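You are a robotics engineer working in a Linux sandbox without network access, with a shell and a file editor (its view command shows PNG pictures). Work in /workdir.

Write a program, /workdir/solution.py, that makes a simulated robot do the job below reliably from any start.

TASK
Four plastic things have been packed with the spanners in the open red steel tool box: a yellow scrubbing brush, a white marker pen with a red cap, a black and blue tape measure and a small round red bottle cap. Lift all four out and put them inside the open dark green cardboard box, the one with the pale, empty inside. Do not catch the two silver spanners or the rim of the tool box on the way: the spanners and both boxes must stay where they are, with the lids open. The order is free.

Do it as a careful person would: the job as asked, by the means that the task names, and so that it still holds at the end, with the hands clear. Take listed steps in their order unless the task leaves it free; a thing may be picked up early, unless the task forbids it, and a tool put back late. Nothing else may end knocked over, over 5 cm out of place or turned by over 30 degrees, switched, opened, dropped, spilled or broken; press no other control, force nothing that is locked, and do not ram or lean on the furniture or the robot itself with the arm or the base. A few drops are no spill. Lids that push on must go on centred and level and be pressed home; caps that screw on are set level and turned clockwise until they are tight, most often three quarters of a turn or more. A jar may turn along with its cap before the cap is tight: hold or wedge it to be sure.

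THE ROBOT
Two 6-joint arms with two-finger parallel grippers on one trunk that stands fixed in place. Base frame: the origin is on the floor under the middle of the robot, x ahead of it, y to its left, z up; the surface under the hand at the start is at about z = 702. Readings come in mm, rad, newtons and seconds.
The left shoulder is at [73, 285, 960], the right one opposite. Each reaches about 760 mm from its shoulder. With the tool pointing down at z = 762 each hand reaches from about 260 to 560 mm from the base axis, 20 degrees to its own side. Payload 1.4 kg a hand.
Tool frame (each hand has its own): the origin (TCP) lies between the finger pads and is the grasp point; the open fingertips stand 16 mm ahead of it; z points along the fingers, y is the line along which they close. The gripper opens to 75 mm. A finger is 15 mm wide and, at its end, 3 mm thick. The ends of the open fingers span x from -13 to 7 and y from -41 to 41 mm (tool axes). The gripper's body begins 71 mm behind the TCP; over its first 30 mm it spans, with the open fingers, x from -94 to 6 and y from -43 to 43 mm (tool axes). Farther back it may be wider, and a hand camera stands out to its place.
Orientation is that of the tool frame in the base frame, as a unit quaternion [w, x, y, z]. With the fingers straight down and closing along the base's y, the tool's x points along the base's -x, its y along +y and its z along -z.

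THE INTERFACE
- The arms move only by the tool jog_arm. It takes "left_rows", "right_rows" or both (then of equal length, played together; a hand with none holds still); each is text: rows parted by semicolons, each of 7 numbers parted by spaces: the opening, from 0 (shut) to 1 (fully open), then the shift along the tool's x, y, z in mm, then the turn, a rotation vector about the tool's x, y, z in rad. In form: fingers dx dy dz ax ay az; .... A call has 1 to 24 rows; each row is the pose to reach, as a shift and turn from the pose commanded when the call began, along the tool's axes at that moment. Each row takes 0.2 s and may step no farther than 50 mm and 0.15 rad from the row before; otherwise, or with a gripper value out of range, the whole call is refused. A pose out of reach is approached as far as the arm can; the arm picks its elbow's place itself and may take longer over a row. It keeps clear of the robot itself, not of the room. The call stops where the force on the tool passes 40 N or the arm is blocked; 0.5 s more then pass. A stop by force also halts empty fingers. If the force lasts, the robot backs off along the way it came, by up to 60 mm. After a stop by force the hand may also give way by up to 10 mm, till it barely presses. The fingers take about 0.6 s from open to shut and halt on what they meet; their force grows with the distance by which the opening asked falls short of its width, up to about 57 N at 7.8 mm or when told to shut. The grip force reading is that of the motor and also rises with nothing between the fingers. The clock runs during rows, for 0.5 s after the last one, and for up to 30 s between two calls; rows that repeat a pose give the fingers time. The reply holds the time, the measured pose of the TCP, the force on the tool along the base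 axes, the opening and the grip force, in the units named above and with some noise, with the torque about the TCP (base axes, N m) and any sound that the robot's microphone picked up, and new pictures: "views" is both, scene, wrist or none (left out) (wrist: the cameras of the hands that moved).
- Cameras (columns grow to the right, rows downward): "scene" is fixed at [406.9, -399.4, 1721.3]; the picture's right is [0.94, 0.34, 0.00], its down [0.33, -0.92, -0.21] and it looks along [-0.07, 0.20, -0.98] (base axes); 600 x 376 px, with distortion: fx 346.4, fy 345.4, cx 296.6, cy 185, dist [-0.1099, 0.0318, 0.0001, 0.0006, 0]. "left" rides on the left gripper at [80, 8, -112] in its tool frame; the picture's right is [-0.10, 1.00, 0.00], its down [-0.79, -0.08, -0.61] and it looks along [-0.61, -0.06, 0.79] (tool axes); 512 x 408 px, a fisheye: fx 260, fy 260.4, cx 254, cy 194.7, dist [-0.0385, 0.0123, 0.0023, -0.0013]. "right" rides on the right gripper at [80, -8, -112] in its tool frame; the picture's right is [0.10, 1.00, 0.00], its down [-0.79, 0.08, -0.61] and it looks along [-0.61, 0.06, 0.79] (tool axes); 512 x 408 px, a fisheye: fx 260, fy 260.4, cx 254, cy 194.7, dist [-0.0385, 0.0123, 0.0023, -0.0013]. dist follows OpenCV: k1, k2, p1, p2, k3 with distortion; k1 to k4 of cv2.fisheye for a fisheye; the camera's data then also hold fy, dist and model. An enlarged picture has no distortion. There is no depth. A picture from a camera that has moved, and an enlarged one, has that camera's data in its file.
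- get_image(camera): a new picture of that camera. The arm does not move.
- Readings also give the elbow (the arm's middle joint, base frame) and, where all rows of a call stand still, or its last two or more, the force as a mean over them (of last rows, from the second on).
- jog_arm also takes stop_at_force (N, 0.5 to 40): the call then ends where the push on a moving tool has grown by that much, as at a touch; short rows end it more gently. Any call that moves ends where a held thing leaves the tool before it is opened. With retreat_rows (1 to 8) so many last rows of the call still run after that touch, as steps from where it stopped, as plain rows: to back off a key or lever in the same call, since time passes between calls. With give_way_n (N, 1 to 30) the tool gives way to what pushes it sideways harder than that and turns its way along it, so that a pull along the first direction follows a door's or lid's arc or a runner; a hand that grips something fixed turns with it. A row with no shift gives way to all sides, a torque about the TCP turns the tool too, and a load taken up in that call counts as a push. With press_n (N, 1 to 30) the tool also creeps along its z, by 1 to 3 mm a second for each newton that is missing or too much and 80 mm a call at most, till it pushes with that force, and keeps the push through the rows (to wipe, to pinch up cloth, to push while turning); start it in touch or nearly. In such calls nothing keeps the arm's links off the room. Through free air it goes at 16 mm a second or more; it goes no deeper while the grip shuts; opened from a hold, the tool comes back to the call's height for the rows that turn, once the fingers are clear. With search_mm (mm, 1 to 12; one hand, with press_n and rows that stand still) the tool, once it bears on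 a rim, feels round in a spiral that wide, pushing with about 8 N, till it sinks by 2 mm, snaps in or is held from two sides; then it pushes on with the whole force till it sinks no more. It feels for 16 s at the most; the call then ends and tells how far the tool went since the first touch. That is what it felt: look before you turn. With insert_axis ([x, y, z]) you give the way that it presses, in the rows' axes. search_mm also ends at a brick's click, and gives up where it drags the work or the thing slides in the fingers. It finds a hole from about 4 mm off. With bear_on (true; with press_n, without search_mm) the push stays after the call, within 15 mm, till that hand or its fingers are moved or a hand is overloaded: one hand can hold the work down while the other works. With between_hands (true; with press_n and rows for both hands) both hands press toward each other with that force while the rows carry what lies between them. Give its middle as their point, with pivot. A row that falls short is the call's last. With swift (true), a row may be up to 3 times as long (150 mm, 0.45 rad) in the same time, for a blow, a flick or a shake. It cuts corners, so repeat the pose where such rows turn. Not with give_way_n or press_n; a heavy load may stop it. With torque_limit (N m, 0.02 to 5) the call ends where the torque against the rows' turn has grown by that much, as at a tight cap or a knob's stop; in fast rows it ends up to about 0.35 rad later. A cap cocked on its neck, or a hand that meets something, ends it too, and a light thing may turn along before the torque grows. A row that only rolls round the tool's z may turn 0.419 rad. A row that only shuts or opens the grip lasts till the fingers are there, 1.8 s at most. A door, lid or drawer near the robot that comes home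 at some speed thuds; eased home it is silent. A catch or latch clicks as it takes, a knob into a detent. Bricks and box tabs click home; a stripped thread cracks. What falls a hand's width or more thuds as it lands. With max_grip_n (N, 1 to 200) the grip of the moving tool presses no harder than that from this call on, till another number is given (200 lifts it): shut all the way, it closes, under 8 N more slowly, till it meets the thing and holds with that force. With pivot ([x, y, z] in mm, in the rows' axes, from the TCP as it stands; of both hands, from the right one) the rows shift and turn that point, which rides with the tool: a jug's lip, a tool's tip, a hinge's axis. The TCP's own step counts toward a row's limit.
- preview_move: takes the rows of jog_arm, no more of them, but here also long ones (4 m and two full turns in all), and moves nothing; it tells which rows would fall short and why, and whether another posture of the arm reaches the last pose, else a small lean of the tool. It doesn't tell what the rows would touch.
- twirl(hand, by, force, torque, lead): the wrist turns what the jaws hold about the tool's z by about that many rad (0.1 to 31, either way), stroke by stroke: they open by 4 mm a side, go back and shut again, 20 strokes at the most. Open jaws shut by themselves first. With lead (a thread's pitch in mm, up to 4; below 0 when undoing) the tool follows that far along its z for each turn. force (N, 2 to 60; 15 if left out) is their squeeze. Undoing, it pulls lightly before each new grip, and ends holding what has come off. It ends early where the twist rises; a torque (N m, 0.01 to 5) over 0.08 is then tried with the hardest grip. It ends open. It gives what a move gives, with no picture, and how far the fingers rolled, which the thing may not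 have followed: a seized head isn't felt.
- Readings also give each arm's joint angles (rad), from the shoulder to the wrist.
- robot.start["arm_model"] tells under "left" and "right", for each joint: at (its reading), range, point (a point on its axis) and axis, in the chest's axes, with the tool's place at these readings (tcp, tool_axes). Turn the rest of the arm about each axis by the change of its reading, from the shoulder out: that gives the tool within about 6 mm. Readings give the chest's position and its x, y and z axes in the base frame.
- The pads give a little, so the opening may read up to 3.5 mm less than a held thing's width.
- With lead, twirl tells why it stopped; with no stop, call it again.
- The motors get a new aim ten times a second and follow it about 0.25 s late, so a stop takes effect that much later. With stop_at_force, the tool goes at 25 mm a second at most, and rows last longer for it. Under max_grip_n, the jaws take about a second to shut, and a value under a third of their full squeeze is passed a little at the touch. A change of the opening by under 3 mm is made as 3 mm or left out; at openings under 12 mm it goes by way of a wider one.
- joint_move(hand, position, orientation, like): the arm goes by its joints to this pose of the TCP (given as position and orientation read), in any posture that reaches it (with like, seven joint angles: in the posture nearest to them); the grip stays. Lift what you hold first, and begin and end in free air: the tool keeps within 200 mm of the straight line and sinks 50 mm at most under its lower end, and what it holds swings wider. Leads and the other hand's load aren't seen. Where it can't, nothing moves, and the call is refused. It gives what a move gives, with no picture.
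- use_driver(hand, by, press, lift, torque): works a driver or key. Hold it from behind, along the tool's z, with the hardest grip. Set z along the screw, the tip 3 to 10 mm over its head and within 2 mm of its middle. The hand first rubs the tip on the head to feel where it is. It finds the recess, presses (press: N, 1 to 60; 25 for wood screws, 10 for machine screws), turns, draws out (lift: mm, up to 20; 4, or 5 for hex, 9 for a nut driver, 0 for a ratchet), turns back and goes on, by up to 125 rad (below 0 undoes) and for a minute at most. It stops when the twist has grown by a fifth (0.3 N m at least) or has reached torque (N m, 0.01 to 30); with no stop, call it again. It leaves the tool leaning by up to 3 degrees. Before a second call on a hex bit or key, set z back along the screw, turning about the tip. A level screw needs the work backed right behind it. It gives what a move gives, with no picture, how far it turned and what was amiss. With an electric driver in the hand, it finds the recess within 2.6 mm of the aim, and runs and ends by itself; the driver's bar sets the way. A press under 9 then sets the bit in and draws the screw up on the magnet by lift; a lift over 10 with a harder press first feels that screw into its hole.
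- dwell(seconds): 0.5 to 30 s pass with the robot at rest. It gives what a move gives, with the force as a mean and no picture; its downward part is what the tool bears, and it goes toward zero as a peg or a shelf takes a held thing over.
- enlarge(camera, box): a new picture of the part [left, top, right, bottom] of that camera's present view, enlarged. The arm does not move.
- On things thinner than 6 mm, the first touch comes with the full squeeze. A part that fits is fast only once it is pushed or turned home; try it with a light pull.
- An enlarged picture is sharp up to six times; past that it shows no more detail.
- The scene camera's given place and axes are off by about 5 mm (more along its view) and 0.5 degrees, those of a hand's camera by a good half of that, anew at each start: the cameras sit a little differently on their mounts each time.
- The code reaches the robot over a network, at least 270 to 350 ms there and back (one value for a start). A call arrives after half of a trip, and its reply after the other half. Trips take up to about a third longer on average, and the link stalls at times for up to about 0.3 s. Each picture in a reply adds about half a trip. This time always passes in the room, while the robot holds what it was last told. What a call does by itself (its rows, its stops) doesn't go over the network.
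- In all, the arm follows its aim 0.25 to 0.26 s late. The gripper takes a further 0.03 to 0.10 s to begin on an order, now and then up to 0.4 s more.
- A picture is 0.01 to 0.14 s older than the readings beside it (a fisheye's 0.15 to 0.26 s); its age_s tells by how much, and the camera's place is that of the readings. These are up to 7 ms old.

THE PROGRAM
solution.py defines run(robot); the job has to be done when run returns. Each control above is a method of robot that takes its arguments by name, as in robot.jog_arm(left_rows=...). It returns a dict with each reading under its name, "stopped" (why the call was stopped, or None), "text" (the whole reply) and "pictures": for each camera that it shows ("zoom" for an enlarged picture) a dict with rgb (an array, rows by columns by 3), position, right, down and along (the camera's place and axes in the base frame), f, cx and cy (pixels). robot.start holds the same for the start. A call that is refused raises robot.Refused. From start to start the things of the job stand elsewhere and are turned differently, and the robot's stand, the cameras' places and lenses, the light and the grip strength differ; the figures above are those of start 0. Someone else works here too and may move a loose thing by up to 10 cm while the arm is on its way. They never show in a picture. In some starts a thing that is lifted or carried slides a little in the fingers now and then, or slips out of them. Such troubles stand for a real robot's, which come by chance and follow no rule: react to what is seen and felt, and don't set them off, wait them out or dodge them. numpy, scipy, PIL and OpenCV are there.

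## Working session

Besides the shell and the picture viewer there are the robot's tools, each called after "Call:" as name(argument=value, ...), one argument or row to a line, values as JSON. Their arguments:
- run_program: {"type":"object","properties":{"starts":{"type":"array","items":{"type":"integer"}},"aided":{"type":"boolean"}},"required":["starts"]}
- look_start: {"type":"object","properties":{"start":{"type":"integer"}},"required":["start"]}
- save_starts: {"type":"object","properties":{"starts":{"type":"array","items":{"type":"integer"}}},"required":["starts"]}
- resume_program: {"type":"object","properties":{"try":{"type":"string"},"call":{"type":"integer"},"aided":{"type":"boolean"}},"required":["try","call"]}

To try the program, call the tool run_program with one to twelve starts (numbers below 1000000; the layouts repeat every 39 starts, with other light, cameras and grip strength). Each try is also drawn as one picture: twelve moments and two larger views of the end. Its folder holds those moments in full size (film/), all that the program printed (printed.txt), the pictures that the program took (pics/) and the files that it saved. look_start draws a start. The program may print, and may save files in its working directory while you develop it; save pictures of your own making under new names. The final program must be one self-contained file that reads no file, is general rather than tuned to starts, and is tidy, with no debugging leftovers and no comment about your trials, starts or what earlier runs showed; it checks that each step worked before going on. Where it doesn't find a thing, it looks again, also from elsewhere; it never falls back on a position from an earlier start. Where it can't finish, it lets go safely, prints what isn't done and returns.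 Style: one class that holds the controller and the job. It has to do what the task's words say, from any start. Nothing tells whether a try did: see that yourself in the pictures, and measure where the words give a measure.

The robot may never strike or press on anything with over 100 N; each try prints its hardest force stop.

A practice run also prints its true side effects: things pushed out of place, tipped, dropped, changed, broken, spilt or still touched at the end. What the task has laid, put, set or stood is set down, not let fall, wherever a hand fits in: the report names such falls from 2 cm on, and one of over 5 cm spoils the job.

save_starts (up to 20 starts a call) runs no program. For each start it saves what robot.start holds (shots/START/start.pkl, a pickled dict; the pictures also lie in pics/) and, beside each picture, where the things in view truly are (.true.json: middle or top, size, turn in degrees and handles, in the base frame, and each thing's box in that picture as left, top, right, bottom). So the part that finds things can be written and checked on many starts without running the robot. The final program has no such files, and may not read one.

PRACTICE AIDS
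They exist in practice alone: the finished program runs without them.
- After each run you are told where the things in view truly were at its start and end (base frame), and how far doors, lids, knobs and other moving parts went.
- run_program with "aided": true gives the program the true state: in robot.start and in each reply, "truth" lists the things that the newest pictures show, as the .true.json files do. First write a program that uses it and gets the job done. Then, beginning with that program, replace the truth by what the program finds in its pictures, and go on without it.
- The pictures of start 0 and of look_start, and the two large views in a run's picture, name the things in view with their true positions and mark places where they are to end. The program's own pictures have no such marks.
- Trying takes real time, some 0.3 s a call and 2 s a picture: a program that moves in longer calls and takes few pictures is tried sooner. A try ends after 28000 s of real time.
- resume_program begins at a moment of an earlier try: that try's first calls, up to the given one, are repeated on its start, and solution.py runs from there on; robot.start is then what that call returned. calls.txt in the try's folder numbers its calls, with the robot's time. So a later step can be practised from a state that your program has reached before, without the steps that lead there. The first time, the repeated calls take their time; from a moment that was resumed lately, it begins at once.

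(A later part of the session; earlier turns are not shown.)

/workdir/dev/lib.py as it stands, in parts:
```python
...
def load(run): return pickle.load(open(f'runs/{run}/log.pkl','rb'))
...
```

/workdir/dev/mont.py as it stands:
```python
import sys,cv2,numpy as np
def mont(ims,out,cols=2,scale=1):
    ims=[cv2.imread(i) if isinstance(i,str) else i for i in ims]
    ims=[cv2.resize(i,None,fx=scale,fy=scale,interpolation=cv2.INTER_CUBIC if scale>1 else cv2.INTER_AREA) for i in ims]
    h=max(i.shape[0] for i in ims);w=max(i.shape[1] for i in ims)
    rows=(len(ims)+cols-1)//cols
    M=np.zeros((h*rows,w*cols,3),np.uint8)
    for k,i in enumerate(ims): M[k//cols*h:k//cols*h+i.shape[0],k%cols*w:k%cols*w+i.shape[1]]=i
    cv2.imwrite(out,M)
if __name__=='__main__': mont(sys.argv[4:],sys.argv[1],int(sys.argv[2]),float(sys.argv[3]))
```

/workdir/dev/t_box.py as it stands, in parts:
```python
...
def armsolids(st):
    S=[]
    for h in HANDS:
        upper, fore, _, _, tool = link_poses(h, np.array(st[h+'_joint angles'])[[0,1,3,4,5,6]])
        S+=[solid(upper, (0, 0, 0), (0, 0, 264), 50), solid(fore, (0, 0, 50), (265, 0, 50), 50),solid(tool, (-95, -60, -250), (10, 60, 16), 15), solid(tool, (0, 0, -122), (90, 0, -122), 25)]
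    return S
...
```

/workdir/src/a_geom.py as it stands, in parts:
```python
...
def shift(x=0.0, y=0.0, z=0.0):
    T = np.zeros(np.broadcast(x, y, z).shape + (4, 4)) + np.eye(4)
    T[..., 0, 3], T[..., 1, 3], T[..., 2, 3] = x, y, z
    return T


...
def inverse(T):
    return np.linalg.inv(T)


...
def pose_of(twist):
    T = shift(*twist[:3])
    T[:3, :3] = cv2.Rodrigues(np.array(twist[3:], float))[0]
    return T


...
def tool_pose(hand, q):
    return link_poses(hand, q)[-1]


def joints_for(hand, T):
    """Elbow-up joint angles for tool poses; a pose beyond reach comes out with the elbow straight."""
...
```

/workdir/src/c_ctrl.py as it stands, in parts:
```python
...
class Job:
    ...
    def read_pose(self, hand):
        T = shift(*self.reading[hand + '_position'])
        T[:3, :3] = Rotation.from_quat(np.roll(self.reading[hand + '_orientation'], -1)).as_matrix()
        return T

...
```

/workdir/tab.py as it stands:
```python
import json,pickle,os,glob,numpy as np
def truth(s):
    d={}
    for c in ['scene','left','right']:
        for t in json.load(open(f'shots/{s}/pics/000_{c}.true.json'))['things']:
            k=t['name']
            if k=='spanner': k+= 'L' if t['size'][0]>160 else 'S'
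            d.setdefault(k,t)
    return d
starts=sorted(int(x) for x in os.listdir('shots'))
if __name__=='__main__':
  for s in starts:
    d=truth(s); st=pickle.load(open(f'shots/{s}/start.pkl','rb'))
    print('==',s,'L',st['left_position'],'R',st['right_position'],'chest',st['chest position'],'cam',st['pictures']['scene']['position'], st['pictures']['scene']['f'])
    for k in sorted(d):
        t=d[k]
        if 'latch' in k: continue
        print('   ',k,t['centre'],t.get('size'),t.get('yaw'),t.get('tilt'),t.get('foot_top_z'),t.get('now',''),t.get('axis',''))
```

Call:
run_program(
  starts=[0,1,2,8,18,22,26,28,29,33,34,37],
  aided=true,
)

```text
start 0: the program ran to its end; ended at 54 s after 14 calls; force stops 0; side effects: none; picture: runs/006_start0/film.png
truly, at the start (base frame, mm): scrubbing brush middle [560.0, -79.0, 747.0], turned -90.0 degrees; green brake pad box middle [373.0, -418.0, 737.0], turned -71.0 degrees; marker pen middle [440.0, -82.0, 714.0], turned -90.0 degrees; tape measure middle [329.0, -42.0, 738.0], turned -90.0 degrees; lid middle [330.0, -132.0, 716.0], turned -90.0 degrees; spanner middle [505.0, -45.0, 709.0], turned -90.0 degrees; spanner middle [390.0, -72.0, 708.0], turned -90.0 degrees; tool box lid middle [450.0, 104.0, 896.0], turned to 100.0 degrees (shut 0.0, open 100.0); left tool box latch middle [310.0, -191.0, 764.0], turned to 0.0 degrees (shut 0.0, open 60.0); green brake pad box lid middle [526.0, -368.0, 840.0], turned to 150.0 degrees (shut 0.0, open 150.0); red tool box middle [450.0, -62.0, 740.0], turned 0.0 degrees; fuel bottle cap middle [650.0, -350.0, 886.0], turned -90.0 degrees; right tool box latch middle [590.0, -191.0, 764.0], turned to 0.0 degrees (shut 0.0, open 60.0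); fuel bottle middle [650.0, -350.0, 797.0], turned -90.0 degrees
truly, at the end (base frame, mm): scrubbing brush middle [560.0, -79.0, 747.0], turned -90.0 degrees; green brake pad box middle [373.0, -418.0, 737.0], turned -71.0 degrees; marker pen middle [440.0, -82.0, 714.0], turned -90.0 degrees; tape measure middle [329.0, -42.0, 738.0], turned -90.0 degrees; lid middle [330.0, -132.0, 716.0], turned -90.0 degrees; spanner middle [505.0, -45.0, 709.0], turned -90.0 degrees; spanner middle [390.0, -72.0, 708.0], turned -90.0 degrees; green brake pad box lid middle [526.0, -368.0, 840.0], turned to 150.0 degrees (shut 0.0, open 150.0); left tool box latch middle [310.0, -191.0, 764.0], turned to 0.0 degrees (shut 0.0, open 60.0); fuel bottle cap middle [650.0, -350.0, 886.0], turned -90.0 degrees; fuel bottle middle [650.0, -350.0, 797.0], turned -90.0 degrees; right tool box latch middle [590.0, -191.0, 764.0], turned to 0.0 degrees (shut 0.0, open 60.0); funnel middle [670.0, -490.0, 752.0], turned -90.0 degrees; hose clips carton middle [615.0, -655.0, 737.0], turned -76.0 degrees; red tool box middle [450.0, -62.0, 740.0], turned 0.0 degrees
truly, parts that move: tool box lid turns from 0 (shut) to 100 (open) degrees: 100 at the start, 100 to 100 on the way, 100 at the end; left tool box latch turns from 0 (shut) to 60 (open) degrees: 0 at the start, 0 to 0 on the way, 0 at the end; green brake pad box lid turns from 0 (shut) to 150 (open) degrees: 150 at the start, 150 to 150 on the way, 150 at the end; right tool box latch turns from 0 (shut) to 60 (open) degrees: 0 at the start, 0 to 0 on the way, 0 at the end; parts scale tare button slides from 0 (shut) to 2 (open) mm: -0 at the start, -0 to -0 on the way, -0 at the end
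right share 0.6370370370370371
errs [2.9 2.6 1.4 8.8 6.3 4.9 1.3 2.4 6.3] friction [ 3.5 11.1  6.4  2.5  3.6  6.2] real 99 sim 53.9

start 1: the program ran to its end; ended at 46 s after 13 calls; force stops 0; side effects: none; picture: runs/006_start1/film.png
truly, at the start (base frame, mm): scrubbing brush middle [512.0, 3.0, 747.0], turned -90.0 degrees; green brake pad box middle [344.0, -266.0, 737.0], turned -111.0 degrees; marker pen middle [392.0, 0.0, 714.0], turned -90.0 degrees; tape measure middle [282.0, 40.0, 738.0], turned -90.0 degrees; lid middle [282.0, -50.0, 716.0], turned -90.0 degrees; spanner middle [457.0, 37.0, 709.0], turned -90.0 degrees; spanner middle [342.0, 10.0, 708.0], turned -90.0 degrees; tool box lid middle [402.0, 186.0, 896.0], turned to 100.0 degrees (shut 0.0, open 100.0); green brake pad box lid middle [494.0, -326.0, 840.0], turned to 150.0 degrees (shut 0.0, open 150.0); left tool box latch middle [262.0, -109.0, 764.0], turned to 0.0 degrees (shut 0.0, open 60.0); red tool box middle [402.0, 20.0, 740.0], turned 0.0 degrees; right tool box latch middle [542.0, -109.0, 764.0], turned to 0.0 degrees (shut 0.0, open 60.0); fuel bottle cap middle [650.0, -300.0, 886.0], turned -90.0 degrees; fuel bottle middle [650.0, -300.0, 797.0], turned -90.0 degrees
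truly, at the end (base frame, mm): scrubbing brush middle [512.0, 3.0, 747.0], turned -90.0 degrees; green brake pad box middle [344.0, -266.0, 737.0], turned -111.0 degrees; marker pen middle [392.0, 0.0, 714.0], turned -90.0 degrees; tape measure middle [282.0, 40.0, 738.0], turned -90.0 degrees; lid middle [282.0, -50.0, 716.0], turned -90.0 degrees; spanner middle [457.0, 37.0, 709.0], turned -90.0 degrees; spanner middle [342.0, 10.0, 708.0], turned -90.0 degrees; green brake pad box lid middle [494.0, -326.0, 840.0], turned to 150.0 degrees (shut 0.0, open 150.0); left tool box latch middle [262.0, -109.0, 764.0], turned to 0.0 degrees (shut 0.0, open 60.0); right tool box latch middle [542.0, -109.0, 764.0], turned to 0.0 degrees (shut 0.0, open 60.0); fuel bottle cap middle [650.0, -300.0, 886.0], turned -90.0 degrees; fuel bottle middle [650.0, -300.0, 797.0], turned -90.0 degrees; red tool box middle [402.0, 20.0, 740.0], turned 0.0 degrees; funnel middle [670.0, -440.0, 752.0], turned -90.0 degrees; tool box lid middle [402.0, 186.0, 896.0], turned to 100.0 degrees (shut 0.0, open 100.0); hose clips carton middle [615.0, -605.0, 737.0], turned -76.0 degrees
truly, parts that move: tool box lid turns from 0 (shut) to 100 (open) degrees: 100 at the start, 100 to 100 on the way, 100 at the end; green brake pad box lid turns from 0 (shut) to 150 (open) degrees: 150 at the start, 150 to 150 on the way, 150 at the end; left tool box latch turns from 0 (shut) to 60 (open) degrees: 0 at the start, 0 to 0 on the way, 0 at the end; right tool box latch turns from 0 (shut) to 60 (open) degrees: 0 at the start, 0 to 0 on the way, 0 at the end
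right share 0.6666666666666666
errs [2.8 4.9 4.4 2.5 6.4 5.3 4.  2.3] friction [5.4 9.1 2.3 1.  5.1 5.7] real 86 sim 46.0

start 2: the program ran to its end; ended at 56 s after 13 calls; force stops 0; side effects: none; picture: runs/006_start2/film.png
truly, at the start (base frame, mm): scrubbing brush middle [612.0, 3.0, 747.0], turned -90.0 degrees; green brake pad box middle [380.0, -330.0, 737.0], turned 1.0 degrees; marker pen middle [492.0, 0.0, 714.0], turned -90.0 degrees; tape measure middle [381.0, 40.0, 738.0], turned -90.0 degrees; lid middle [382.0, -50.0, 716.0], turned -90.0 degrees; spanner middle [557.0, 37.0, 709.0], turned -90.0 degrees; spanner middle [442.0, 10.0, 708.0], turned -90.0 degrees; green brake pad box lid middle [377.0, -169.0, 840.0], turned to 150.0 degrees (shut 0.0, open 150.0); left tool box latch middle [362.0, -109.0, 764.0], turned to 0.0 degrees (shut 0.0, open 60.0); fuel bottle cap middle [600.0, -300.0, 886.0], turned -90.0 degrees; tool box lid middle [502.0, 186.0, 896.0], turned to 100.0 degrees (shut 0.0, open 100.0); fuel bottle middle [600.0, -300.0, 797.0], turned -90.0 degrees; red tool box middle [502.0, 20.0, 740.0], turned 0.0 degrees; right tool box latch middle [642.0, -109.0, 764.0], turned to 0.0 degrees (shut 0.0, open 60.0); funnel middle [620.0, -440.0, 752.0], turned -90.0 degrees
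truly, at the end (base frame, mm): scrubbing brush middle [612.0, 3.0, 747.0], turned -90.0 degrees; green brake pad box middle [380.0, -330.0, 737.0], turned 1.0 degrees; marker pen middle [492.0, 0.0, 714.0], turned -90.0 degrees; tape measure middle [381.0, 40.0, 738.0], turned -90.0 degrees; lid middle [382.0, -50.0, 716.0], turned -90.0 degrees; spanner middle [557.0, 37.0, 709.0], turned -90.0 degrees; spanner middle [442.0, 10.0, 708.0], turned -90.0 degrees; green brake pad box lid middle [377.0, -169.0, 840.0], turned to 150.0 degrees (shut 0.0, open 150.0); fuel bottle cap middle [600.0, -300.0, 886.0], turned -90.0 degrees; fuel bottle middle [600.0, -300.0, 797.0], turned -90.0 degrees; left tool box latch middle [362.0, -109.0, 764.0], turned to 0.0 degrees (shut 0.0, open 60.0); funnel middle [620.0, -440.0, 752.0], turned -90.0 degrees; hose clips carton middle [565.0, -605.0, 737.0], turned -76.0 degrees; right tool box latch middle [642.0, -109.0, 764.0], turned to 0.0 degrees (shut 0.0, open 60.0); red tool box middle [502.0, 20.0, 740.0], turned 0.0 degrees; parts scale tare button middle [794.0, -345.0, 721.0], slid to -0.0 (shut 0.0, open 2.0)
truly, parts that move: green brake pad box lid turns from 0 (shut) to 150 (open) degrees: 150 at the start, 150 to 150 on the way, 150 at the end; left tool box latch turns from 0 (shut) to 60 (open) degrees: 0 at the start, 0 to 0 on the way, 0 at the end; tool box lid turns from 0 (shut) to 100 (open) degrees: 100 at the start, 100 to 100 on the way, 100 at the end; right tool box latch turns from 0 (shut) to 60 (open) degrees: 0 at the start, 0 to 0 on the way, 0 at the end; parts scale tare button slides from 0 (shut) to 2 (open) mm: -0 at the start, -0 to -0 on the way, -0 at the end
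right share 0.5703703703703704
errs [1.8 3.8 5.2 1.8 2.1 5.2 5.3 3.7] friction [ 6.  11.1  5.1  6.   4.   6.4] real 89 sim 55.2

start 8: the program ran to its end; ended at 47 s after 11 calls; force stops 0; side effects: none; picture: runs/006_start8/film.png
truly, at the start (base frame, mm): scrubbing brush middle [697.0, 53.0, 747.0], turned -90.0 degrees; green brake pad box middle [427.0, -223.0, 737.0], turned -112.0 degrees; marker pen middle [577.0, 50.0, 714.0], turned -90.0 degrees; tape measure middle [466.0, 90.0, 738.0], turned -90.0 degrees; lid middle [467.0, 0.0, 716.0], turned -90.0 degrees; spanner middle [642.0, 87.0, 709.0], turned -90.0 degrees; spanner middle [527.0, 60.0, 708.0], turned -90.0 degrees; left tool box latch middle [447.0, -59.0, 764.0], turned to 0.0 degrees (shut 0.0, open 60.0); tool box lid middle [587.0, 236.0, 896.0], turned to 100.0 degrees (shut 0.0, open 100.0); green brake pad box lid middle [576.0, -286.0, 840.0], turned to 150.0 degrees (shut 0.0, open 150.0); red tool box middle [587.0, 70.0, 740.0], turned 0.0 degrees; fuel bottle cap middle [700.0, -250.0, 886.0], turned -90.0 degrees
truly, at the end (base frame, mm): scrubbing brush middle [697.0, 53.0, 747.0], turned -90.0 degrees; green brake pad box middle [427.0, -223.0, 737.0], turned -112.0 degrees; marker pen middle [577.0, 50.0, 714.0], turned -90.0 degrees; tape measure middle [466.0, 90.0, 738.0], turned -90.0 degrees; lid middle [467.0, 0.0, 716.0], turned -90.0 degrees; spanner middle [642.0, 87.0, 709.0], turned -90.0 degrees; spanner middle [527.0, 60.0, 708.0], turned -90.0 degrees; green brake pad box lid middle [576.0, -286.0, 840.0], turned to 150.0 degrees (shut 0.0, open 150.0); left tool box latch middle [447.0, -59.0, 764.0], turned to 0.0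 degrees (shut 0.0, open 60.0); fuel bottle cap middle [700.0, -250.0, 886.0], turned -90.0 degrees; fuel bottle middle [700.0, -250.0, 797.0], turned -90.0 degrees; right tool box latch middle [727.0, -59.0, 764.0], turned to 0.0 degrees (shut 0.0, open 60.0); funnel middle [720.0, -390.0, 752.0], turned -90.0 degrees; red tool box middle [587.0, 70.0, 740.0], turned 0.0 degrees; hose clips carton middle [665.0, -555.0, 737.0], turned -76.0 degrees
truly, parts that move: left tool box latch turns from 0 (shut) to 60 (open) degrees: 0 at the start, 0 to 0 on the way, 0 at the end; tool box lid turns from 0 (shut) to 100 (open) degrees: 100 at the start, 100 to 100 on the way, 100 at the end; green brake pad box lid turns from 0 (shut) to 150 (open) degrees: 150 at the start, 150 to 150 on the way, 150 at the end; right tool box latch turns from 0 (shut) to 60 (open) degrees: 0 at the start, 0 to 0 on the way, 0 at the end
right share 0.5925925925925926
errs [1.7 2.5 4.3 2.1 3.2 5.5] friction [4.6 8.  1.7 4.6 5.6 5.4] real 75 sim 46.4

start 18: the program ran to its end; ended at 52 s after 14 calls; force stops 0; side effects: none; picture: runs/006_start18/film.png
truly, at the start (base frame, mm): scrubbing brush middle [620.0, 3.0, 747.0], turned -90.0 degrees; green brake pad box middle [369.0, -225.0, 737.0], turned 1.0 degrees; marker pen middle [500.0, 0.0, 714.0], turned -90.0 degrees; tape measure middle [389.0, 40.0, 738.0], turned -90.0 degrees; lid middle [390.0, -50.0, 716.0], turned -90.0 degrees; spanner middle [565.0, 37.0, 709.0], turned -90.0 degrees; spanner middle [450.0, 10.0, 708.0], turned -90.0 degrees; tool box lid middle [510.0, 186.0, 896.0], turned to 100.0 degrees (shut 0.0, open 100.0); green brake pad box lid middle [368.0, -64.0,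 840.0], turned to 150.0 degrees (shut 0.0, open 150.0); red tool box middle [510.0, 20.0, 740.0], turned 0.0 degrees; fuel bottle cap middle [650.0, -300.0, 886.0], turned -90.0 degrees; spark plugs carton middle [615.0, 275.0, 729.0], turned -99.0 degrees; right tool box latch middle [650.0, -109.0, 764.0], turned to 0.0 degrees (shut 0.0, open 60.0)
truly, at the end (base frame, mm): scrubbing brush middle [620.0, 3.0, 747.0], turned -90.0 degrees; green brake pad box middle [369.0, -225.0, 737.0], turned 1.0 degrees; marker pen middle [500.0, 0.0, 714.0], turned -90.0 degrees; tape measure middle [389.0, 40.0, 738.0], turned -90.0 degrees; spanner middle [565.0, 37.0, 709.0], turned -90.0 degrees; spanner middle [450.0, 10.0, 708.0], turned -90.0 degrees; green brake pad box lid middle [368.0, -64.0, 840.0], turned to 150.0 degrees (shut 0.0, open 150.0); fuel bottle cap middle [650.0, -300.0, 886.0], turned -90.0 degrees; fuel bottle middle [650.0, -300.0, 797.0], turned -90.0 degrees; red tool box middle [510.0, 20.0, 740.0], turned 0.0 degrees; right tool box latch middle [650.0, -109.0, 764.0], turned to 0.0 degrees (shut 0.0, open 60.0); funnel middle [670.0, -440.0, 752.0], turned -90.0 degrees; tool box lid middle [510.0, 186.0, 896.0], turned to 100.0 degrees (shut 0.0, open 100.0)
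truly, parts that move: tool box lid turns from 0 (shut) to 100 (open) degrees: 100 at the start, 100 to 100 on the way, 100 at the end; green brake pad box lid turns from 0 (shut) to 150 (open) degrees: 150 at the start, 150 to 150 on the way, 150 at the end; right tool box latch turns from 0 (shut) to 60 (open) degrees: 0 at the start, 0 to 0 on the way, 0 at the end
right share 0.562962962962963
errs [1.2 2.8 0.6 5.2 2.4 5.2 1.9 8.  2.6] friction [4.3 5.7 2.7 8.1 4.1 5. ] real 83 sim 51.8

start 22: the program ran to its end; ended at 48 s after 13 calls; force stops 0; side effects: none; picture: runs/006_start22/film.png
truly, at the start (base frame, mm): scrubbing brush middle [497.0, -47.0, 747.0], turned -90.0 degrees; green brake pad box middle [334.0, -345.0, 737.0], turned -63.0 degrees; marker pen middle [377.0, -50.0, 714.0], turned -90.0 degrees; tape measure middle [267.0, -10.0, 738.0], turned -90.0 degrees; lid middle [267.0, -100.0, 716.0], turned -90.0 degrees; spanner middle [442.0, -13.0, 709.0], turned -90.0 degrees; spanner middle [327.0, -40.0, 708.0], turned -90.0 degrees; green brake pad box lid middle [478.0, -273.0, 840.0], turned to 150.0 degrees (shut 0.0, open 150.0); left tool box latch middle [247.0, -159.0, 764.0], turned to 0.0 degrees (shut 0.0, open 60.0); tool box lid middle [387.0, 136.0, 896.0], turned to 100.0 degrees (shut 0.0, open 100.0); right tool box latch middle [527.0, -159.0, 764.0], turned to 0.0 degrees (shut 0.0, open 60.0); red tool box middle [387.0, -30.0, 740.0], turned 0.0 degrees; fuel bottle cap middle [650.0, -350.0, 886.0], turned -90.0 degrees; crimper anvil middle [569.0, 644.0, 819.0], slid to -0.0 (shut 0.0, open 11.0); fuel bottle middle [650.0, -350.0, 797.0], turned -90.0 degrees; rubber mallet middle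 [444.0, 603.0, 732.0], turned -126.0 degrees
truly, at the end (base frame, mm): scrubbing brush middle [497.0, -47.0, 747.0], turned -90.0 degrees; green brake pad box middle [334.0, -345.0, 737.0], turned -63.0 degrees; marker pen middle [377.0, -50.0, 714.0], turned -90.0 degrees; tape measure middle [267.0, -10.0, 738.0], turned -90.0 degrees; lid middle [267.0, -100.0, 716.0], turned -90.0 degrees; spanner middle [442.0, -13.0, 709.0], turned -90.0 degrees; spanner middle [327.0, -40.0, 708.0], turned -90.0 degrees; green brake pad box lid middle [478.0, -273.0, 840.0], turned to 150.0 degrees (shut 0.0, open 150.0); left tool box latch middle [247.0, -159.0, 764.0], turned to 0.0 degrees (shut 0.0, open 60.0); right tool box latch middle [527.0, -159.0, 764.0], turned to 0.0 degrees (shut 0.0, open 60.0); fuel bottle cap middle [650.0, -350.0, 886.0], turned -90.0 degrees; fuel bottle middle [650.0, -350.0, 797.0], turned -90.0 degrees; red tool box middle [387.0, -30.0, 740.0], turned 0.0 degrees; funnel middle [670.0, -490.0, 752.0], turned -90.0 degrees; hose clips carton middle [615.0, -655.0, 737.0], turned -76.0 degrees
truly, parts that move: green brake pad box lid turns from 0 (shut) to 150 (open) degrees: 150 at the start, 150 to 150 on the way, 150 at the end; left tool box latch turns from 0 (shut) to 60 (open) degrees: 0 at the start, 0 to 0 on the way, 0 at the end; tool box lid turns from 0 (shut) to 100 (open) degrees: 100 at the start, 100 to 100 on the way, 100 at the end; right tool box latch turns from 0 (shut) to 60 (open) degrees: 0 at the start, 0 to 0 on the way, 0 at the end; crimper anvil slides from 0 (shut) to 11 (open) mm: -0 at the start, -0 to -0 on the way, -0 at the end; crimper jaws turns from 0 (shut) to 6 (open) degrees: -0 at the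 start, -0 to -0 on the way, -0 at the end
right share 0.6296296296296297
errs [1.6 2.2 1.5 4.4 5.5 3.7 2.1 2.5] friction [ 7.6 10.7  6.   3.3  4.8  7.4] real 80 sim 47.9

start 26: the program ran to its end; ended at 52 s after 13 calls; force stops 0; side effects: none; picture: runs/006_start26/film.png
truly, at the start (base frame, mm): scrubbing brush middle [560.0, -94.0, 747.0], turned -90.0 degrees; green brake pad box middle [376.0, -350.0, 737.0], turned 18.0 degrees; marker pen middle [440.0, -97.0, 714.0], turned -90.0 degrees; tape measure middle [329.0, -57.0, 738.0], turned -90.0 degrees; lid middle [330.0, -147.0, 716.0], turned -90.0 degrees; spanner middle [505.0, -60.0, 709.0], turned -90.0 degrees; spanner middle [390.0, -87.0, 708.0], turned -90.0 degrees; green brake pad box lid middle [328.0, -196.0, 840.0], turned to 150.0 degrees (shut 0.0, open 150.0); fuel bottle cap middle [650.0, -300.0, 886.0], turned -90.0 degrees; red tool box middle [450.0, -77.0, 740.0], turned 0.0 degrees; right tool box latch middle [590.0, -206.0, 764.0], turned to 0.0 degrees (shut 0.0, open 60.0); tool box lid middle [450.0, 89.0, 896.0], turned to 100.0 degrees (shut 0.0, open 100.0); fuel bottle middle [650.0, -300.0, 797.0], turned -90.0 degrees; spark plugs carton middle [615.0, 275.0, 729.0], turned -99.0 degrees; crimper anvil middle [569.0, 694.0, 819.0], slid to -0.0 (shut 0.0, open 11.0); funnel middle [670.0, -440.0, 752.0], turned -90.0 degrees
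truly, at the end (base frame, mm): scrubbing brush middle [560.0, -94.0, 747.0], turned -90.0 degrees; green brake pad box middle [376.0, -350.0, 737.0], turned 18.0 degrees; marker pen middle [440.0, -97.0, 714.0], turned -90.0 degrees; tape measure middle [329.0, -57.0, 738.0], turned -90.0 degrees; lid middle [330.0, -147.0, 716.0], turned -90.0 degrees; spanner middle [505.0, -60.0, 709.0], turned -90.0 degrees; spanner middle [390.0, -87.0, 708.0], turned -90.0 degrees; green brake pad box lid middle [328.0, -196.0, 840.0], turned to 150.0 degrees (shut 0.0, open 150.0); right tool box latch middle [590.0, -206.0, 764.0], turned to 0.0 degrees (shut 0.0, open 60.0); fuel bottle cap middle [650.0, -300.0, 886.0], turned -90.0 degrees; fuel bottle middle [650.0, -300.0, 797.0], turned -90.0 degrees; red tool box middle [450.0, -77.0, 740.0], turned 0.0 degrees; funnel middle [670.0, -440.0, 752.0], turned -90.0 degrees; hose clips carton middle [615.0, -605.0, 737.0], turned -76.0 degrees; tool box lid middle [450.0, 89.0, 896.0], turned to 100.0 degrees (shut 0.0, open 100.0)
truly, parts that move: green brake pad box lid turns from 0 (shut) to 150 (open) degrees: 150 at the start, 150 to 150 on the way, 150 at the end; right tool box latch turns from 0 (shut) to 60 (open) degrees: 0 at the start, 0 to 0 on the way, 0 at the end; tool box lid turns from 0 (shut) to 100 (open) degrees: 100 at the start, 100 to 100 on the way, 100 at the end; crimper anvil slides from 0 (shut) to 11 (open) mm: -0 at the start, -0 to -0 on the way, -0 at the end; crimper jaws turns from 0 (shut) to 6 (open) degrees: -0 at the start, -0 to -0 on the way, -0 at the end; left tool box latch turns from 0 (shut) to 60 (open) degrees: 0 at the start, 0 to 0 on the way, 0 at the end; parts scale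 tare button slides from 0 (shut) to 2 (open) mm: -0 at the start, -0 to -0 on the way, -0 at the end
right share 0.6148148148148148
errs [3.3 2.1 5.8 4.6 3.5 3.6 5.4 1.7] friction [3.6 7.6 2.7 4.7 4.2 5.4] real 78 sim 51.6

start 28: the program ran to its end; ended at 49 s after 13 calls; force stops 0; side effects: none; picture: runs/006_start28/film.png
truly, at the start (base frame, mm): scrubbing brush middle [592.0, 3.0, 747.0], turned -90.0 degrees; green brake pad box middle [294.0, -215.0, 737.0], turned -12.0 degrees; marker pen middle [472.0, 0.0, 714.0], turned -90.0 degrees; tape measure middle [361.0, 40.0, 738.0], turned -90.0 degrees; lid middle [362.0, -50.0, 716.0], turned -90.0 degrees; spanner middle [537.0, 37.0, 709.0], turned -90.0 degrees; spanner middle [422.0, 10.0, 708.0], turned -90.0 degrees; green brake pad box lid middle [330.0, -58.0, 840.0], turned to 150.0 degrees (shut 0.0, open 150.0); left tool box latch middle [342.0, -109.0, 764.0], turned to 0.0 degrees (shut 0.0, open 60.0); tool box lid middle [482.0, 186.0, 896.0], turned to 100.0 degrees (shut 0.0, open 100.0); fuel bottle cap middle [600.0, -300.0, 886.0], turned -90.0 degrees; crimper anvil middle [519.0, 694.0, 819.0], slid to -0.0 (shut 0.0, open 11.0); red tool box middle [482.0, 20.0, 740.0], turned 0.0 degrees; fuel bottle middle [600.0, -300.0, 797.0], turned -90.0 degrees; rubber mallet middle [394.0, 653.0, 732.0], turned -126.0 degrees; right tool box latch middle [622.0, -109.0, 764.0], turned to 0.0 degrees (shut 0.0, open 60.0)
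truly, at the end (base frame, mm): scrubbing brush middle [592.0, 3.0, 747.0], turned -90.0 degrees; green brake pad box middle [294.0, -215.0, 737.0], turned -12.0 degrees; marker pen middle [472.0, 0.0, 714.0], turned -90.0 degrees; tape measure middle [361.0, 40.0, 738.0], turned -90.0 degrees; lid middle [362.0, -50.0, 716.0], turned -90.0 degrees; spanner middle [537.0, 37.0, 709.0], turned -90.0 degrees; spanner middle [422.0, 10.0, 708.0], turned -90.0 degrees; green brake pad box lid middle [330.0, -58.0, 840.0], turned to 150.0 degrees (shut 0.0, open 150.0); fuel bottle cap middle [600.0, -300.0, 886.0], turned -90.0 degrees; fuel bottle middle [600.0, -300.0, 797.0], turned -90.0 degrees; red tool box middle [482.0, 20.0, 740.0], turned 0.0 degrees; right tool box latch middle [622.0, -109.0, 764.0], turned to 0.0 degrees (shut 0.0, open 60.0); funnel middle [620.0, -440.0, 752.0], turned -90.0 degrees; tool box lid middle [482.0, 186.0, 896.0], turned to 100.0 degrees (shut 0.0, open 100.0)
truly, parts that move: green brake pad box lid turns from 0 (shut) to 150 (open) degrees: 150 at the start, 150 to 150 on the way, 150 at the end; left tool box latch turns from 0 (shut) to 60 (open) degrees: 0 at the start, 0 to 0 on the way, 0 at the end; tool box lid turns from 0 (shut) to 100 (open) degrees: 100 at the start, 100 to 100 on the way, 100 at the end; crimper anvil slides from 0 (shut) to 11 (open) mm: -0 at the start, -0 to -0 on the way, -0 at the end; right tool box latch turns from 0 (shut) to 60 (open) degrees: 0 at the start, 0 to 0 on the way, 0 at the end; crimper jaws turns from 0 (shut) to 6 (open) degrees: -0 at the start, -0 to -0 on the way, -0 at the end; parts scale tare button slides from 0 (shut) to 2 (open) mm: -0 at the start, -0 to -0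 on the way, -0 at the end
right share 0.5259259259259259
errs [3.7 1.  5.9 1.7 5.2 5.8 3.3 2.3] friction [3.7 9.6 8.8 2.  5.  2.6] real 81 sim 48.8

start 29: the program ran to its end; ended at 46 s after 12 calls; force stops 0; side effects: none; picture: runs/006_start29/film.png
truly, at the start (base frame, mm): scrubbing brush middle [535.0, 186.0, 747.0], turned -45.0 degrees; green brake pad box middle [585.0, -128.0, 737.0], turned 173.0 degrees; marker pen middle [453.0, 99.0, 714.0], turned -45.0 degrees; tape measure middle [346.0, 49.0, 738.0], turned -45.0 degrees; lid middle [410.0, -14.0, 716.0], turned -45.0 degrees; spanner middle [472.0, 172.0, 709.0], turned -45.0 degrees; spanner middle [410.0, 71.0, 708.0], turned -45.0 degrees; tool box lid middle [328.0, 238.0, 896.0], turned to 100.0 degrees (shut 0.0, open 100.0); left tool box latch middle [438.0, -70.0, 764.0], turned to 0.0 degrees (shut 0.0, open 60.0); red tool box middle [445.0, 120.0, 740.0], turned 45.0 degrees; green brake pad box lid middle [565.0, -288.0, 840.0], turned to 150.0 degrees (shut 0.0, open 150.0); right tool box latch middle [636.0, 128.0, 764.0], turned to 0.0 degrees (shut 0.0, open 60.0); spark plugs carton middle [311.0, 488.0, 729.0], turned -54.0 degrees; fuel bottle cap middle [742.0, 106.0, 886.0], turned -45.0 degrees; fuel bottle middle [742.0, 106.0, 797.0], turned -45.0 degrees
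truly, at the end (base frame, mm): scrubbing brush middle [535.0, 186.0, 747.0], turned -45.0 degrees; green brake pad box middle [585.0, -128.0, 737.0], turned 173.0 degrees; marker pen middle [453.0, 99.0, 714.0], turned -45.0 degrees; tape measure middle [346.0, 49.0, 738.0], turned -45.0 degrees; lid middle [410.0, -14.0, 716.0], turned -45.0 degrees; spanner middle [472.0, 172.0, 709.0], turned -45.0 degrees; spanner middle [410.0, 71.0, 708.0], turned -45.0 degrees; right tool box latch middle [636.0, 128.0, 764.0], turned to 0.0 degrees (shut 0.0, open 60.0); red tool box middle [445.0, 120.0, 740.0], turned 45.0 degrees; left tool box latch middle [438.0, -70.0, 764.0], turned to 0.0 degrees (shut 0.0, open 60.0); fuel bottle middle [742.0, 106.0, 797.0], turned -45.0 degrees; fuel bottle cap middle [742.0, 106.0, 886.0], turned -45.0 degrees; tool box lid middle [328.0, 238.0, 896.0], turned to 100.0 degrees (shut 0.0, open 100.0); funnel middle [856.0, 22.0, 752.0], turned -45.0 degrees; index card middle [742.0, 389.0, 703.0], turned -39.0 degrees; spark plugs carton middle [311.0, 488.0, 729.0], turned -54.0 degrees
truly, parts that move: tool box lid turns from 0 (shut) to 100 (open) degrees: 100 at the start, 100 to 100 on the way, 100 at the end; left tool box latch turns from 0 (shut) to 60 (open) degrees: 0 at the start, 0 to 0 on the way, 0 at the end; green brake pad box lid turns from 0 (shut) to 150 (open) degrees: 150 at the start, 150 to 150 on the way, 150 at the end; right tool box latch turns from 0 (shut) to 60 (open) degrees: 0 at the start, 0 to 0 on the way, 0 at the end; crimper anvil slides from 0 (shut) to 11 (open) mm: -0 at the start, -0 to -0 on the way, -0 at the end; crimper jaws turns from 0 (shut) to 6 (open) degrees: -0 at the start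, -0 to -0 on the way, -0 at the end
right share 0.6148148148148148
errs [2.1 2.5 6.1 1.8 3.7 2.4 4.5] friction [ 4.4 12.2  5.8  7.2  4.3  3.3] real 91 sim 46.0

start 33: the program ran to its end; ended at 51 s after 12 calls; force stops 0; side effects: none; picture: runs/006_start33/film.png
truly, at the start (base frame, mm): scrubbing brush middle [660.0, 137.0, 747.0], turned -90.0 degrees; green brake pad box middle [464.0, -118.0, 737.0], turned -10.0 degrees; marker pen middle [540.0, 134.0, 714.0], turned -90.0 degrees; tape measure middle [430.0, 174.0, 738.0], turned -90.0 degrees; lid middle [430.0, 84.0, 716.0], turned -90.0 degrees; spanner middle [605.0, 171.0, 709.0], turned -90.0 degrees; spanner middle [490.0, 144.0, 708.0], turned -90.0 degrees; tool box lid middle [550.0, 320.0, 896.0], turned to 100.0 degrees (shut 0.0, open 100.0); green brake pad box lid middle [495.0, 40.0, 840.0], turned to 150.0 degrees (shut 0.0, open 150.0); red tool box middle [550.0, 154.0, 740.0], turned 0.0 degrees; right tool box latch middle [690.0, 25.0, 764.0], turned to 0.0 degrees (shut 0.0, open 60.0); fuel bottle cap middle [750.0, -200.0, 886.0], turned -90.0 degrees
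truly, at the end (base frame, mm): scrubbing brush middle [660.0, 137.0, 747.0], turned -90.0 degrees; green brake pad box middle [464.0, -118.0, 737.0], turned -10.0 degrees; marker pen middle [540.0, 134.0, 714.0], turned -90.0 degrees; tape measure middle [430.0, 174.0, 738.0], turned -90.0 degrees; lid middle [430.0, 84.0, 716.0], turned -90.0 degrees; spanner middle [605.0, 171.0, 709.0], turned -90.0 degrees; spanner middle [490.0, 144.0, 708.0], turned -90.0 degrees; right tool box latch middle [690.0, 25.0, 764.0], turned to 0.0 degrees (shut 0.0, open 60.0); red tool box middle [550.0, 154.0, 740.0], turned 0.0 degrees; green brake pad box lid middle [495.0, 40.0, 840.0], turned to 150.0 degrees (shut 0.0, open 150.0); tool box lid middle [550.0, 320.0, 896.0], turned to 100.0 degrees (shut 0.0, open 100.0); fuel bottle cap middle [750.0, -200.0, 886.0], turned -90.0 degrees; fuel bottle middle [750.0, -200.0, 797.0], turned -90.0 degrees; index card middle [950.0, 0.0, 703.0], turned -84.0 degrees; ink pad middle [1010.0, 170.0, 710.0], turned -90.0 degrees
truly, parts that move: tool box lid turns from 0 (shut) to 100 (open) degrees: 100 at the start, 100 to 100 on the way, 100 at the end; green brake pad box lid turns from 0 (shut) to 150 (open) degrees: 150 at the start, 150 to 150 on the way, 150 at the end; right tool box latch turns from 0 (shut) to 60 (open) degrees: 0 at the start, 0 to 0 on the way, 0 at the end; left tool box latch turns from 0 (shut) to 60 (open) degrees: 0 at the start, 0 to 0 on the way, 0 at the end
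left share 0.6296296296296297
errs [3.1 1.8 3.1 3.  7.2 4.5 2.1] friction [5.8 7.1 6.7 4.8 2.2 5.4] real 89 sim 50.7

start 34: the program ran to its end; ended at 46 s after 12 calls; force stops 0; side effects: none; picture: runs/006_start34/film.png
truly, at the start (base frame, mm): scrubbing brush middle [712.0, 253.0, 747.0], turned -90.0 degrees; green brake pad box middle [445.0, -73.0, 737.0], turned 97.0 degrees; marker pen middle [592.0, 250.0, 714.0], turned -90.0 degrees; tape measure middle [481.0, 290.0, 738.0], turned -90.0 degrees; lid middle [482.0, 200.0, 716.0], turned -90.0 degrees; spanner middle [657.0, 287.0, 709.0], turned -90.0 degrees; spanner middle [542.0, 260.0, 708.0], turned -90.0 degrees; green brake pad box lid middle [284.0, -90.0, 840.0], turned to 150.0 degrees (shut 0.0, open 150.0); left tool box latch middle [462.0, 141.0, 764.0], turned to 0.0 degrees (shut 0.0, open 60.0); tool box lid middle [602.0, 436.0, 896.0], turned to 100.0 degrees (shut 0.0, open 100.0); fuel bottle cap middle [700.0, -50.0, 886.0], turned -90.0 degrees; red tool box middle [602.0, 270.0, 740.0], turned 0.0 degrees
truly, at the end (base frame, mm): scrubbing brush middle [712.0, 253.0, 747.0], turned -90.0 degrees; green brake pad box middle [445.0, -73.0, 737.0], turned 97.0 degrees; marker pen middle [592.0, 250.0, 714.0], turned -90.0 degrees; tape measure middle [481.0, 290.0, 738.0], turned -90.0 degrees; lid middle [482.0, 200.0, 716.0], turned -90.0 degrees; spanner middle [657.0, 287.0, 709.0], turned -90.0 degrees; spanner middle [542.0, 260.0, 708.0], turned -90.0 degrees; right tool box latch middle [742.0, 141.0, 764.0], turned to 0.0 degrees (shut 0.0, open 60.0); red tool box middle [602.0, 270.0, 740.0], turned 0.0 degrees; left tool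 box latch middle [462.0, 141.0, 764.0], turned to 0.0 degrees (shut 0.0, open 60.0); tool box lid middle [602.0, 436.0, 896.0], turned to 100.0 degrees (shut 0.0, open 100.0); fuel bottle cap middle [700.0, -50.0, 886.0], turned -90.0 degrees; fuel bottle middle [700.0, -50.0, 797.0], turned -90.0 degrees; index card middle [900.0, 150.0, 703.0], turned -84.0 degrees; ink pad middle [960.0, 320.0, 710.0], turned -90.0 degrees; rubber stamp middle [920.0, 460.0, 741.0], turned -80.0 degrees
truly, parts that move: green brake pad box lid turns from 0 (shut) to 150 (open) degrees: 150 at the start, 150 to 150 on the way, 150 at the end; left tool box latch turns from 0 (shut) to 60 (open) degrees: 0 at the start, 0 to 0 on the way, 0 at the end; tool box lid turns from 0 (shut) to 100 (open) degrees: 100 at the start, 100 to 100 on the way, 100 at the end; right tool box latch turns from 0 (shut) to 60 (open) degrees: 0 at the start, 0 to 0 on the way, 0 at the end
left share 0.6444444444444445
errs [1.4 1.3 5.8 3.6 9.7 4.5 3.2] friction [ 4.  10.2 13.   4.9  4.4  5. ] real 72 sim 45.2

start 37: the program ran to its end; ended at 49 s after 13 calls; force stops 0; side effects: none; picture: runs/006_start37/film.png
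truly, at the start (base frame, mm): scrubbing brush middle [560.0, -103.0, 747.0], turned -90.0 degrees; green brake pad box middle [466.0, -417.0, 737.0], turned 14.0 degrees; marker pen middle [440.0, -106.0, 714.0], turned -90.0 degrees; tape measure middle [329.0, -66.0, 738.0], turned -90.0 degrees; lid middle [330.0, -156.0, 716.0], turned -90.0 degrees; spanner middle [505.0, -69.0, 709.0], turned -90.0 degrees; spanner middle [390.0, -96.0, 708.0], turned -90.0 degrees; green brake pad box lid middle [427.0, -260.0, 840.0], turned to 150.0 degrees (shut 0.0, open 150.0); left tool box latch middle [310.0, -215.0, 764.0], turned to 0.0 degrees (shut 0.0, open 60.0); tool box lid middle [450.0, 80.0, 896.0], turned to 100.0 degrees (shut 0.0, open 100.0); fuel bottle cap middle [650.0, -300.0, 886.0], turned -90.0 degrees; right tool box latch middle [590.0, -215.0, 764.0], turned to 0.0 degrees (shut 0.0, open 60.0); red tool box middle [450.0, -86.0, 740.0], turned 0.0 degrees; fuel bottle middle [650.0, -300.0, 797.0], turned -90.0 degrees; spark plugs carton middle [615.0, 275.0, 729.0], turned -99.0 degrees; funnel middle [670.0, -440.0, 752.0], turned -90.0 degrees
truly, at the end (base frame, mm): scrubbing brush middle [560.0, -103.0, 747.0], turned -90.0 degrees; green brake pad box middle [466.0, -417.0, 737.0], turned 14.0 degrees; marker pen middle [440.0, -106.0, 714.0], turned -90.0 degrees; tape measure middle [329.0, -66.0, 738.0], turned -90.0 degrees; lid middle [330.0, -156.0, 716.0], turned -90.0 degrees; spanner middle [505.0, -69.0, 709.0], turned -90.0 degrees; spanner middle [390.0, -96.0, 708.0], turned -90.0 degrees; green brake pad box lid middle [427.0, -260.0, 840.0], turned to 150.0 degrees (shut 0.0, open 150.0); fuel bottle cap middle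 [650.0, -300.0, 886.0], turned -90.0 degrees; fuel bottle middle [650.0, -300.0, 797.0], turned -90.0 degrees; funnel middle [670.0, -440.0, 752.0], turned -90.0 degrees; right tool box latch middle [590.0, -215.0, 764.0], turned to 0.0 degrees (shut 0.0, open 60.0); left tool box latch middle [310.0, -215.0, 764.0], turned to 0.0 degrees (shut 0.0, open 60.0); hose clips carton middle [615.0, -605.0, 737.0], turned -76.0 degrees; red tool box middle [450.0, -86.0, 740.0], turned 0.0 degrees; parts scale tare button middle [844.0, -345.0, 721.0], slid to -0.0 (shut 0.0, open 2.0)
truly, parts that move: green brake pad box lid turns from 0 (shut) to 150 (open) degrees: 150 at the start, 150 to 150 on the way, 150 at the end; left tool box latch turns from 0 (shut) to 60 (open) degrees: 0 at the start, 0 to 0 on the way, 0 at the end; tool box lid turns from 0 (shut) to 100 (open) degrees: 100 at the start, 100 to 100 on the way, 100 at the end; right tool box latch turns from 0 (shut) to 60 (open) degrees: 0 at the start, 0 to 0 on the way, 0 at the end; crimper anvil slides from 0 (shut) to 11 (open) mm: -0 at the start, -0 to -0 on the way, -0 at the end; parts scale tare button slides from 0 (shut) to 2 (open) mm: -0 at the start, -0 to -0 on the way, -0 at the end
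right share 0.6370370370370371
errs [1.  3.9 7.2 4.8 1.1 4.1 7.7 3.7] friction [4.9 8.9 7.2 5.6 4.1 4.5] real 77 sim 48.9
```

```bash
cd /workdir
python - <<'E'
import sys; sys.path.insert(0,'dev')
from lib import *
for s in (0,34):
    for h,q,aim,sense,lag,travel,e in pickle.load(open(f'runs/006_start{s}/lags.pkl','rb')):
        print(h[0],np.round(q*100).astype(int),np.round((aim-q)*1e3).astype(int),sense,round(travel),round(e,1))
A=[l for f in glob.glob('runs/006*/lags.pkl') for l in pickle.load(open(f,'rb'))]
lag=np.array([l[2]-l[1] for l in A])*1e3; S=np.array([l[3] for l in A])
for j in range(6): print(j,[(lag[S[:,j]*s>0.9,j].mean().round(1),lag[S[:,j]*s>0.9,j].std().round(1)) for s in (-1,1)])
L=load('006_start0')
for n,k,r,t in L:
    if n=='jog_arm':
        h='left' if 'left_rows' in k else 'right'; T=shift(*r[h+'_position']);T[:3,:3]=Rotation.from_quat(np.roll(r[h+'_orientation'],-1)).as_matrix()
        print((joints_for(h,T)-np.array(r[h+'_joint angles'])[[0,1,3,4,5,6]])*1e3,len(k[h+'_rows'].split(';')),r['time_s'],r['text'][-150:].replace('\n','|') if 'short' in r['text'] else '')
E
```

```text
r [-121  -35  174  135  157   -1] [ 2 -8 -1  6  2  6] [-1. -1. -1.  1.  0. -1.] 571 2.9
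l [ -3 -10 153 103 140  58] [-4 -8 10 -4  1 -4] [-1. -1.  1.  1.  1. -1.] 461 2.6
l [-120  -35  175  135  157    0] [-6 -9 13 -2  5 -7] [-1. -1.  1.  1.  1. -1.] 558 1.4
r [ -5  27 129  99 170 -75] [ -1   7 -18  14   5  -5] [ 1.   1.  -1.  -0.3  1.  -1. ] 624 8.8
r [  64   89  101  126  179 -151] [ 1 11 -1 -1  1 -6] [ 1.  1. -1.  1.  1. -1.] 445 6.3
r [ 69  68 172  89 163 -75] [ 4  9 -1  4 -3  8] [ 1.  1.  1. -1. -1.  1.] 295 4.9
r [  51   94   97   94  149 -110] [-4 10 -7  5 -8 -6] [-1.  1. -1.  1. -1. -1.] 302 1.3
r [-10  50 123  83 152  -5] [ -2 -22  22  -9   4   8] [-1. -1.  1. -1.  1.  1.] 383 2.4
r [-45  45 182  89 158  79] [-3  6  0  0 -2  5] [-1.  1.  1.  1.  1.  1.] 276 6.3
r [-120  -35  175  135  157    0] [-7 -3  4  8 -1 -6] [-1. -1.  1.  1.  1. -1.] 1022 1.4
l [-120  -35  175  135  158    0] [-8 -3  4 10 -5 -3] [-1. -1.  1.  1.  0. -1.] 618 1.3
l [-21  20 124  88 182 -56] [ -2  10 -14  -3   2  -8] [ 1.  1. -1. -1.  1. -1.] 557 5.8
l [  41   92  102   84  211 -111] [ 3 11 -6 -1  8 -3] [ 1.  1. -1. -1.  1. -1.] 444 3.6
l [ 19  84 118  98 180  39] [  0 -17   8  -2  -3   8] [-1. -1.  1.  1. -1.  1.] 237 9.7
l [  5  92 126 103 137 140] [ 5  8 16 -6 -7 -2] [ 1.  1.  1.  1. -1. -1.] 178 4.5
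l [  5 107  90  64 148 149] [ -3  30 -38  14  -8   5] [-1.  1. -1.  1. -1.  1.] 184 3.2
0 [(np.float64(-3.9), np.float64(2.7)), (np.float64(2.7), np.float64(2.3))]
1 [(np.float64(-8.2), np.float64(6.2)), (np.float64(11.5), np.float64(6.2))]
2 [(np.float64(-6.6), np.float64(10.9)), (np.float64(3.8), np.float64(7.4))]
3 [(np.float64(-2.0), np.float64(7.4)), (np.float64(3.5), np.float64(4.9))]
4 [(np.float64(-5.4), np.float64(2.6)), (np.float64(3.9), np.float64(3.5))]
5 [(np.float64(-4.3), np.float64(3.3)), (np.float64(5.4), np.float64(3.6))]
[ 0.8  1.3 -0.6  0.6  1.4  0.3] 16 6.0 
[ 0.6 -2.   1.9 -0.4  2.7  2.4] 13 12.7 
[ 0.1 -0.   0.3  1.5  0.3  0.7] 13 16.2 
[ 1.4 -1.5  2.7 -1.5  1.1  1.1] 18 26.5 
[ 0.2  0.1 -0.1  0.9  1.8 -0.8] 18 30.9 
[ 0.6 -1.1  2.5 -3.4 -0.6 -1.1] 11 38.0 
[ 0.8 -1.6  3.  -3.2 -2.6 -1.5] 9 43.5 
[-0.4  0.2 -0.1  0.8  0.6 -0.6] 16 50.0 
[-0.2  0.5 -0.7  0.9  1.   0.7] 15 53.9 
```

```bash
cd /workdir && cat > /tmp/t.py <<'E'
import sys; sys.path.insert(0,'dev')
from lib import *
def H(h,q):
    T=tool_pose(h,q);c=shift(300,0,900)
    return np.array([(joints_for(h,c@pose_of(e*d)@inverse(c)@T)-q)/d for e,d in zip(np.eye(6),[.1]*3+[1e-4]*3)]).T
R=[];F=[];Q=[];SS=[]
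for f in sorted(glob.glob('runs/006*/lags.pkl')):
    A=pickle.load(open(f,'rb'));h=A[-1][0];A=[a for a in A if a[0]==h]
    M=np.vstack([np.c_[-H(h,a[1]),np.diag(a[3])] for a in A]);y=np.concatenate([a[2]-a[1] for a in A])
    w=np.tile(1/np.array([1.5,2,3,3,2,2])*1e3,len(A));p0=np.r_[np.zeros(6),[.005]*6];pw=1/np.r_[[4]*3,[.008]*3,[.004]*6]
    x=np.linalg.lstsq(np.vstack([M*w[:,None],np.diag(pw)]),np.r_[y*w,p0*pw],rcond=None)[0];r=(y-M@x).reshape(-1,6)*1e3
    print(f[5:16],x[:3],x[3:6]*1e3,x[6:]*1e3,r.std(0));R+=list(r);Q+=[a[1] for a in A];SS+=[a[3] for a in A]
R=np.array(R);print(R.mean(0),R.std(0));print(np.corrcoef(R.T)*10)
E
python /tmp/t.py
```

```text
006_start0/ [ 0.2 -0.4 -0.3] [-0.7 -2.4  1.7] [ 1.5 10.   5.8  1.3  2.9  4.8] [2.2 4.1 8.9 6.3 2.7 4.2]
006_start1/ [ 0.2 -0.1 -0.3] [-1.8 -1.4  0.3] [ 4.5  9.5  1.6 -2.   4.7  6.2] [2.4 3.5 4.4 3.6 2.4 3.5]
006_start18 [ 0.4 -0.3 -0.1] [-0.  -2.2  2.6] [3.4 7.6 1.6 4.2 5.  4.2] [1.6 6.6 4.7 3.5 3.3 2.3]
006_start2/ [-0.8 -0.8 -0.1] [-2.1  2.6  2. ] [ 3.6 10.6  3.9  6.6  4.3  5.9] [0.8 3.6 7.7 4.9 3.3 1.7]
006_start22 [ 0.2 -0.1  0.1] [0.1 1.2 1.6] [4.7 9.7 5.3 2.9 5.  7. ] [1.6 4.6 6.2 2.7 2.3 1.1]
006_start26 [-0.1  0.5 -1.1] [-2.2 -0.4  1. ] [ 2.3 11.5  2.4  1.2  4.7  5.3] [1.5 3.9 5.6 5.2 2.8 1.5]
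006_start28 [-0.8  0.1 -0.8] [-1.6 -1.6  0.4] [ 3.4  9.7  5.3 -0.4  6.4  3.2] [ 1.7  4.7 11.8  4.9  2.9  2.9]
006_start29 [-0.1  0.9  0.7] [ 0.4  2.  -3.2] [ 3.3 12.1  5.3  6.6  5.6  3.4] [2.1 3.9 4.5 6.5 1.5 1.5]
006_start33 [-1.2  0.4 -1.6] [2.8 3.  0.1] [ 4.  12.   6.3  5.2  3.   5.8] [2.7 6.4 6.5 4.3 3.5 1.2]
006_start34 [-0.6 -0.3 -1.4] [2.  4.1 1.9] [ 3.  13.4 13.   2.3  5.5  4.1] [2.3 7.3 9.1 7.4 1.6 2.9]
006_start37 [-1.5 -0.6 -1.1] [-1.3  3.8  2.9] [2.  9.7 4.9 3.4 5.5 5.2] [1.5 4.  4.  4.6 2.5 4.1]
006_start8/ [ 0.1 -0.2 -1.2] [-3.  -2.   0.5] [ 3.2 11.4  2.   2.3  8.1  5.9] [0.6 4.1 3.8 3.4 2.5 0.6]
[-0.   1.1 -0.1 -0.1  0.3  0.4] [1.8 5.  7.  5.1 2.8 2.8]
[[10.  -1.   1.2 -1.8  2.5  5. ]
 [-1.  10.  -6.4  5.  -1.1 -0.5]
 [ 1.2 -6.4 10.  -6.  -1.   1. ]
 [-1.8  5.  -6.  10.  -1.2 -0.8]
 [ 2.5 -1.1 -1.  -1.2 10.   0.5]
 [ 5.  -0.5  1.  -0.8  0.5 10. ]]
```

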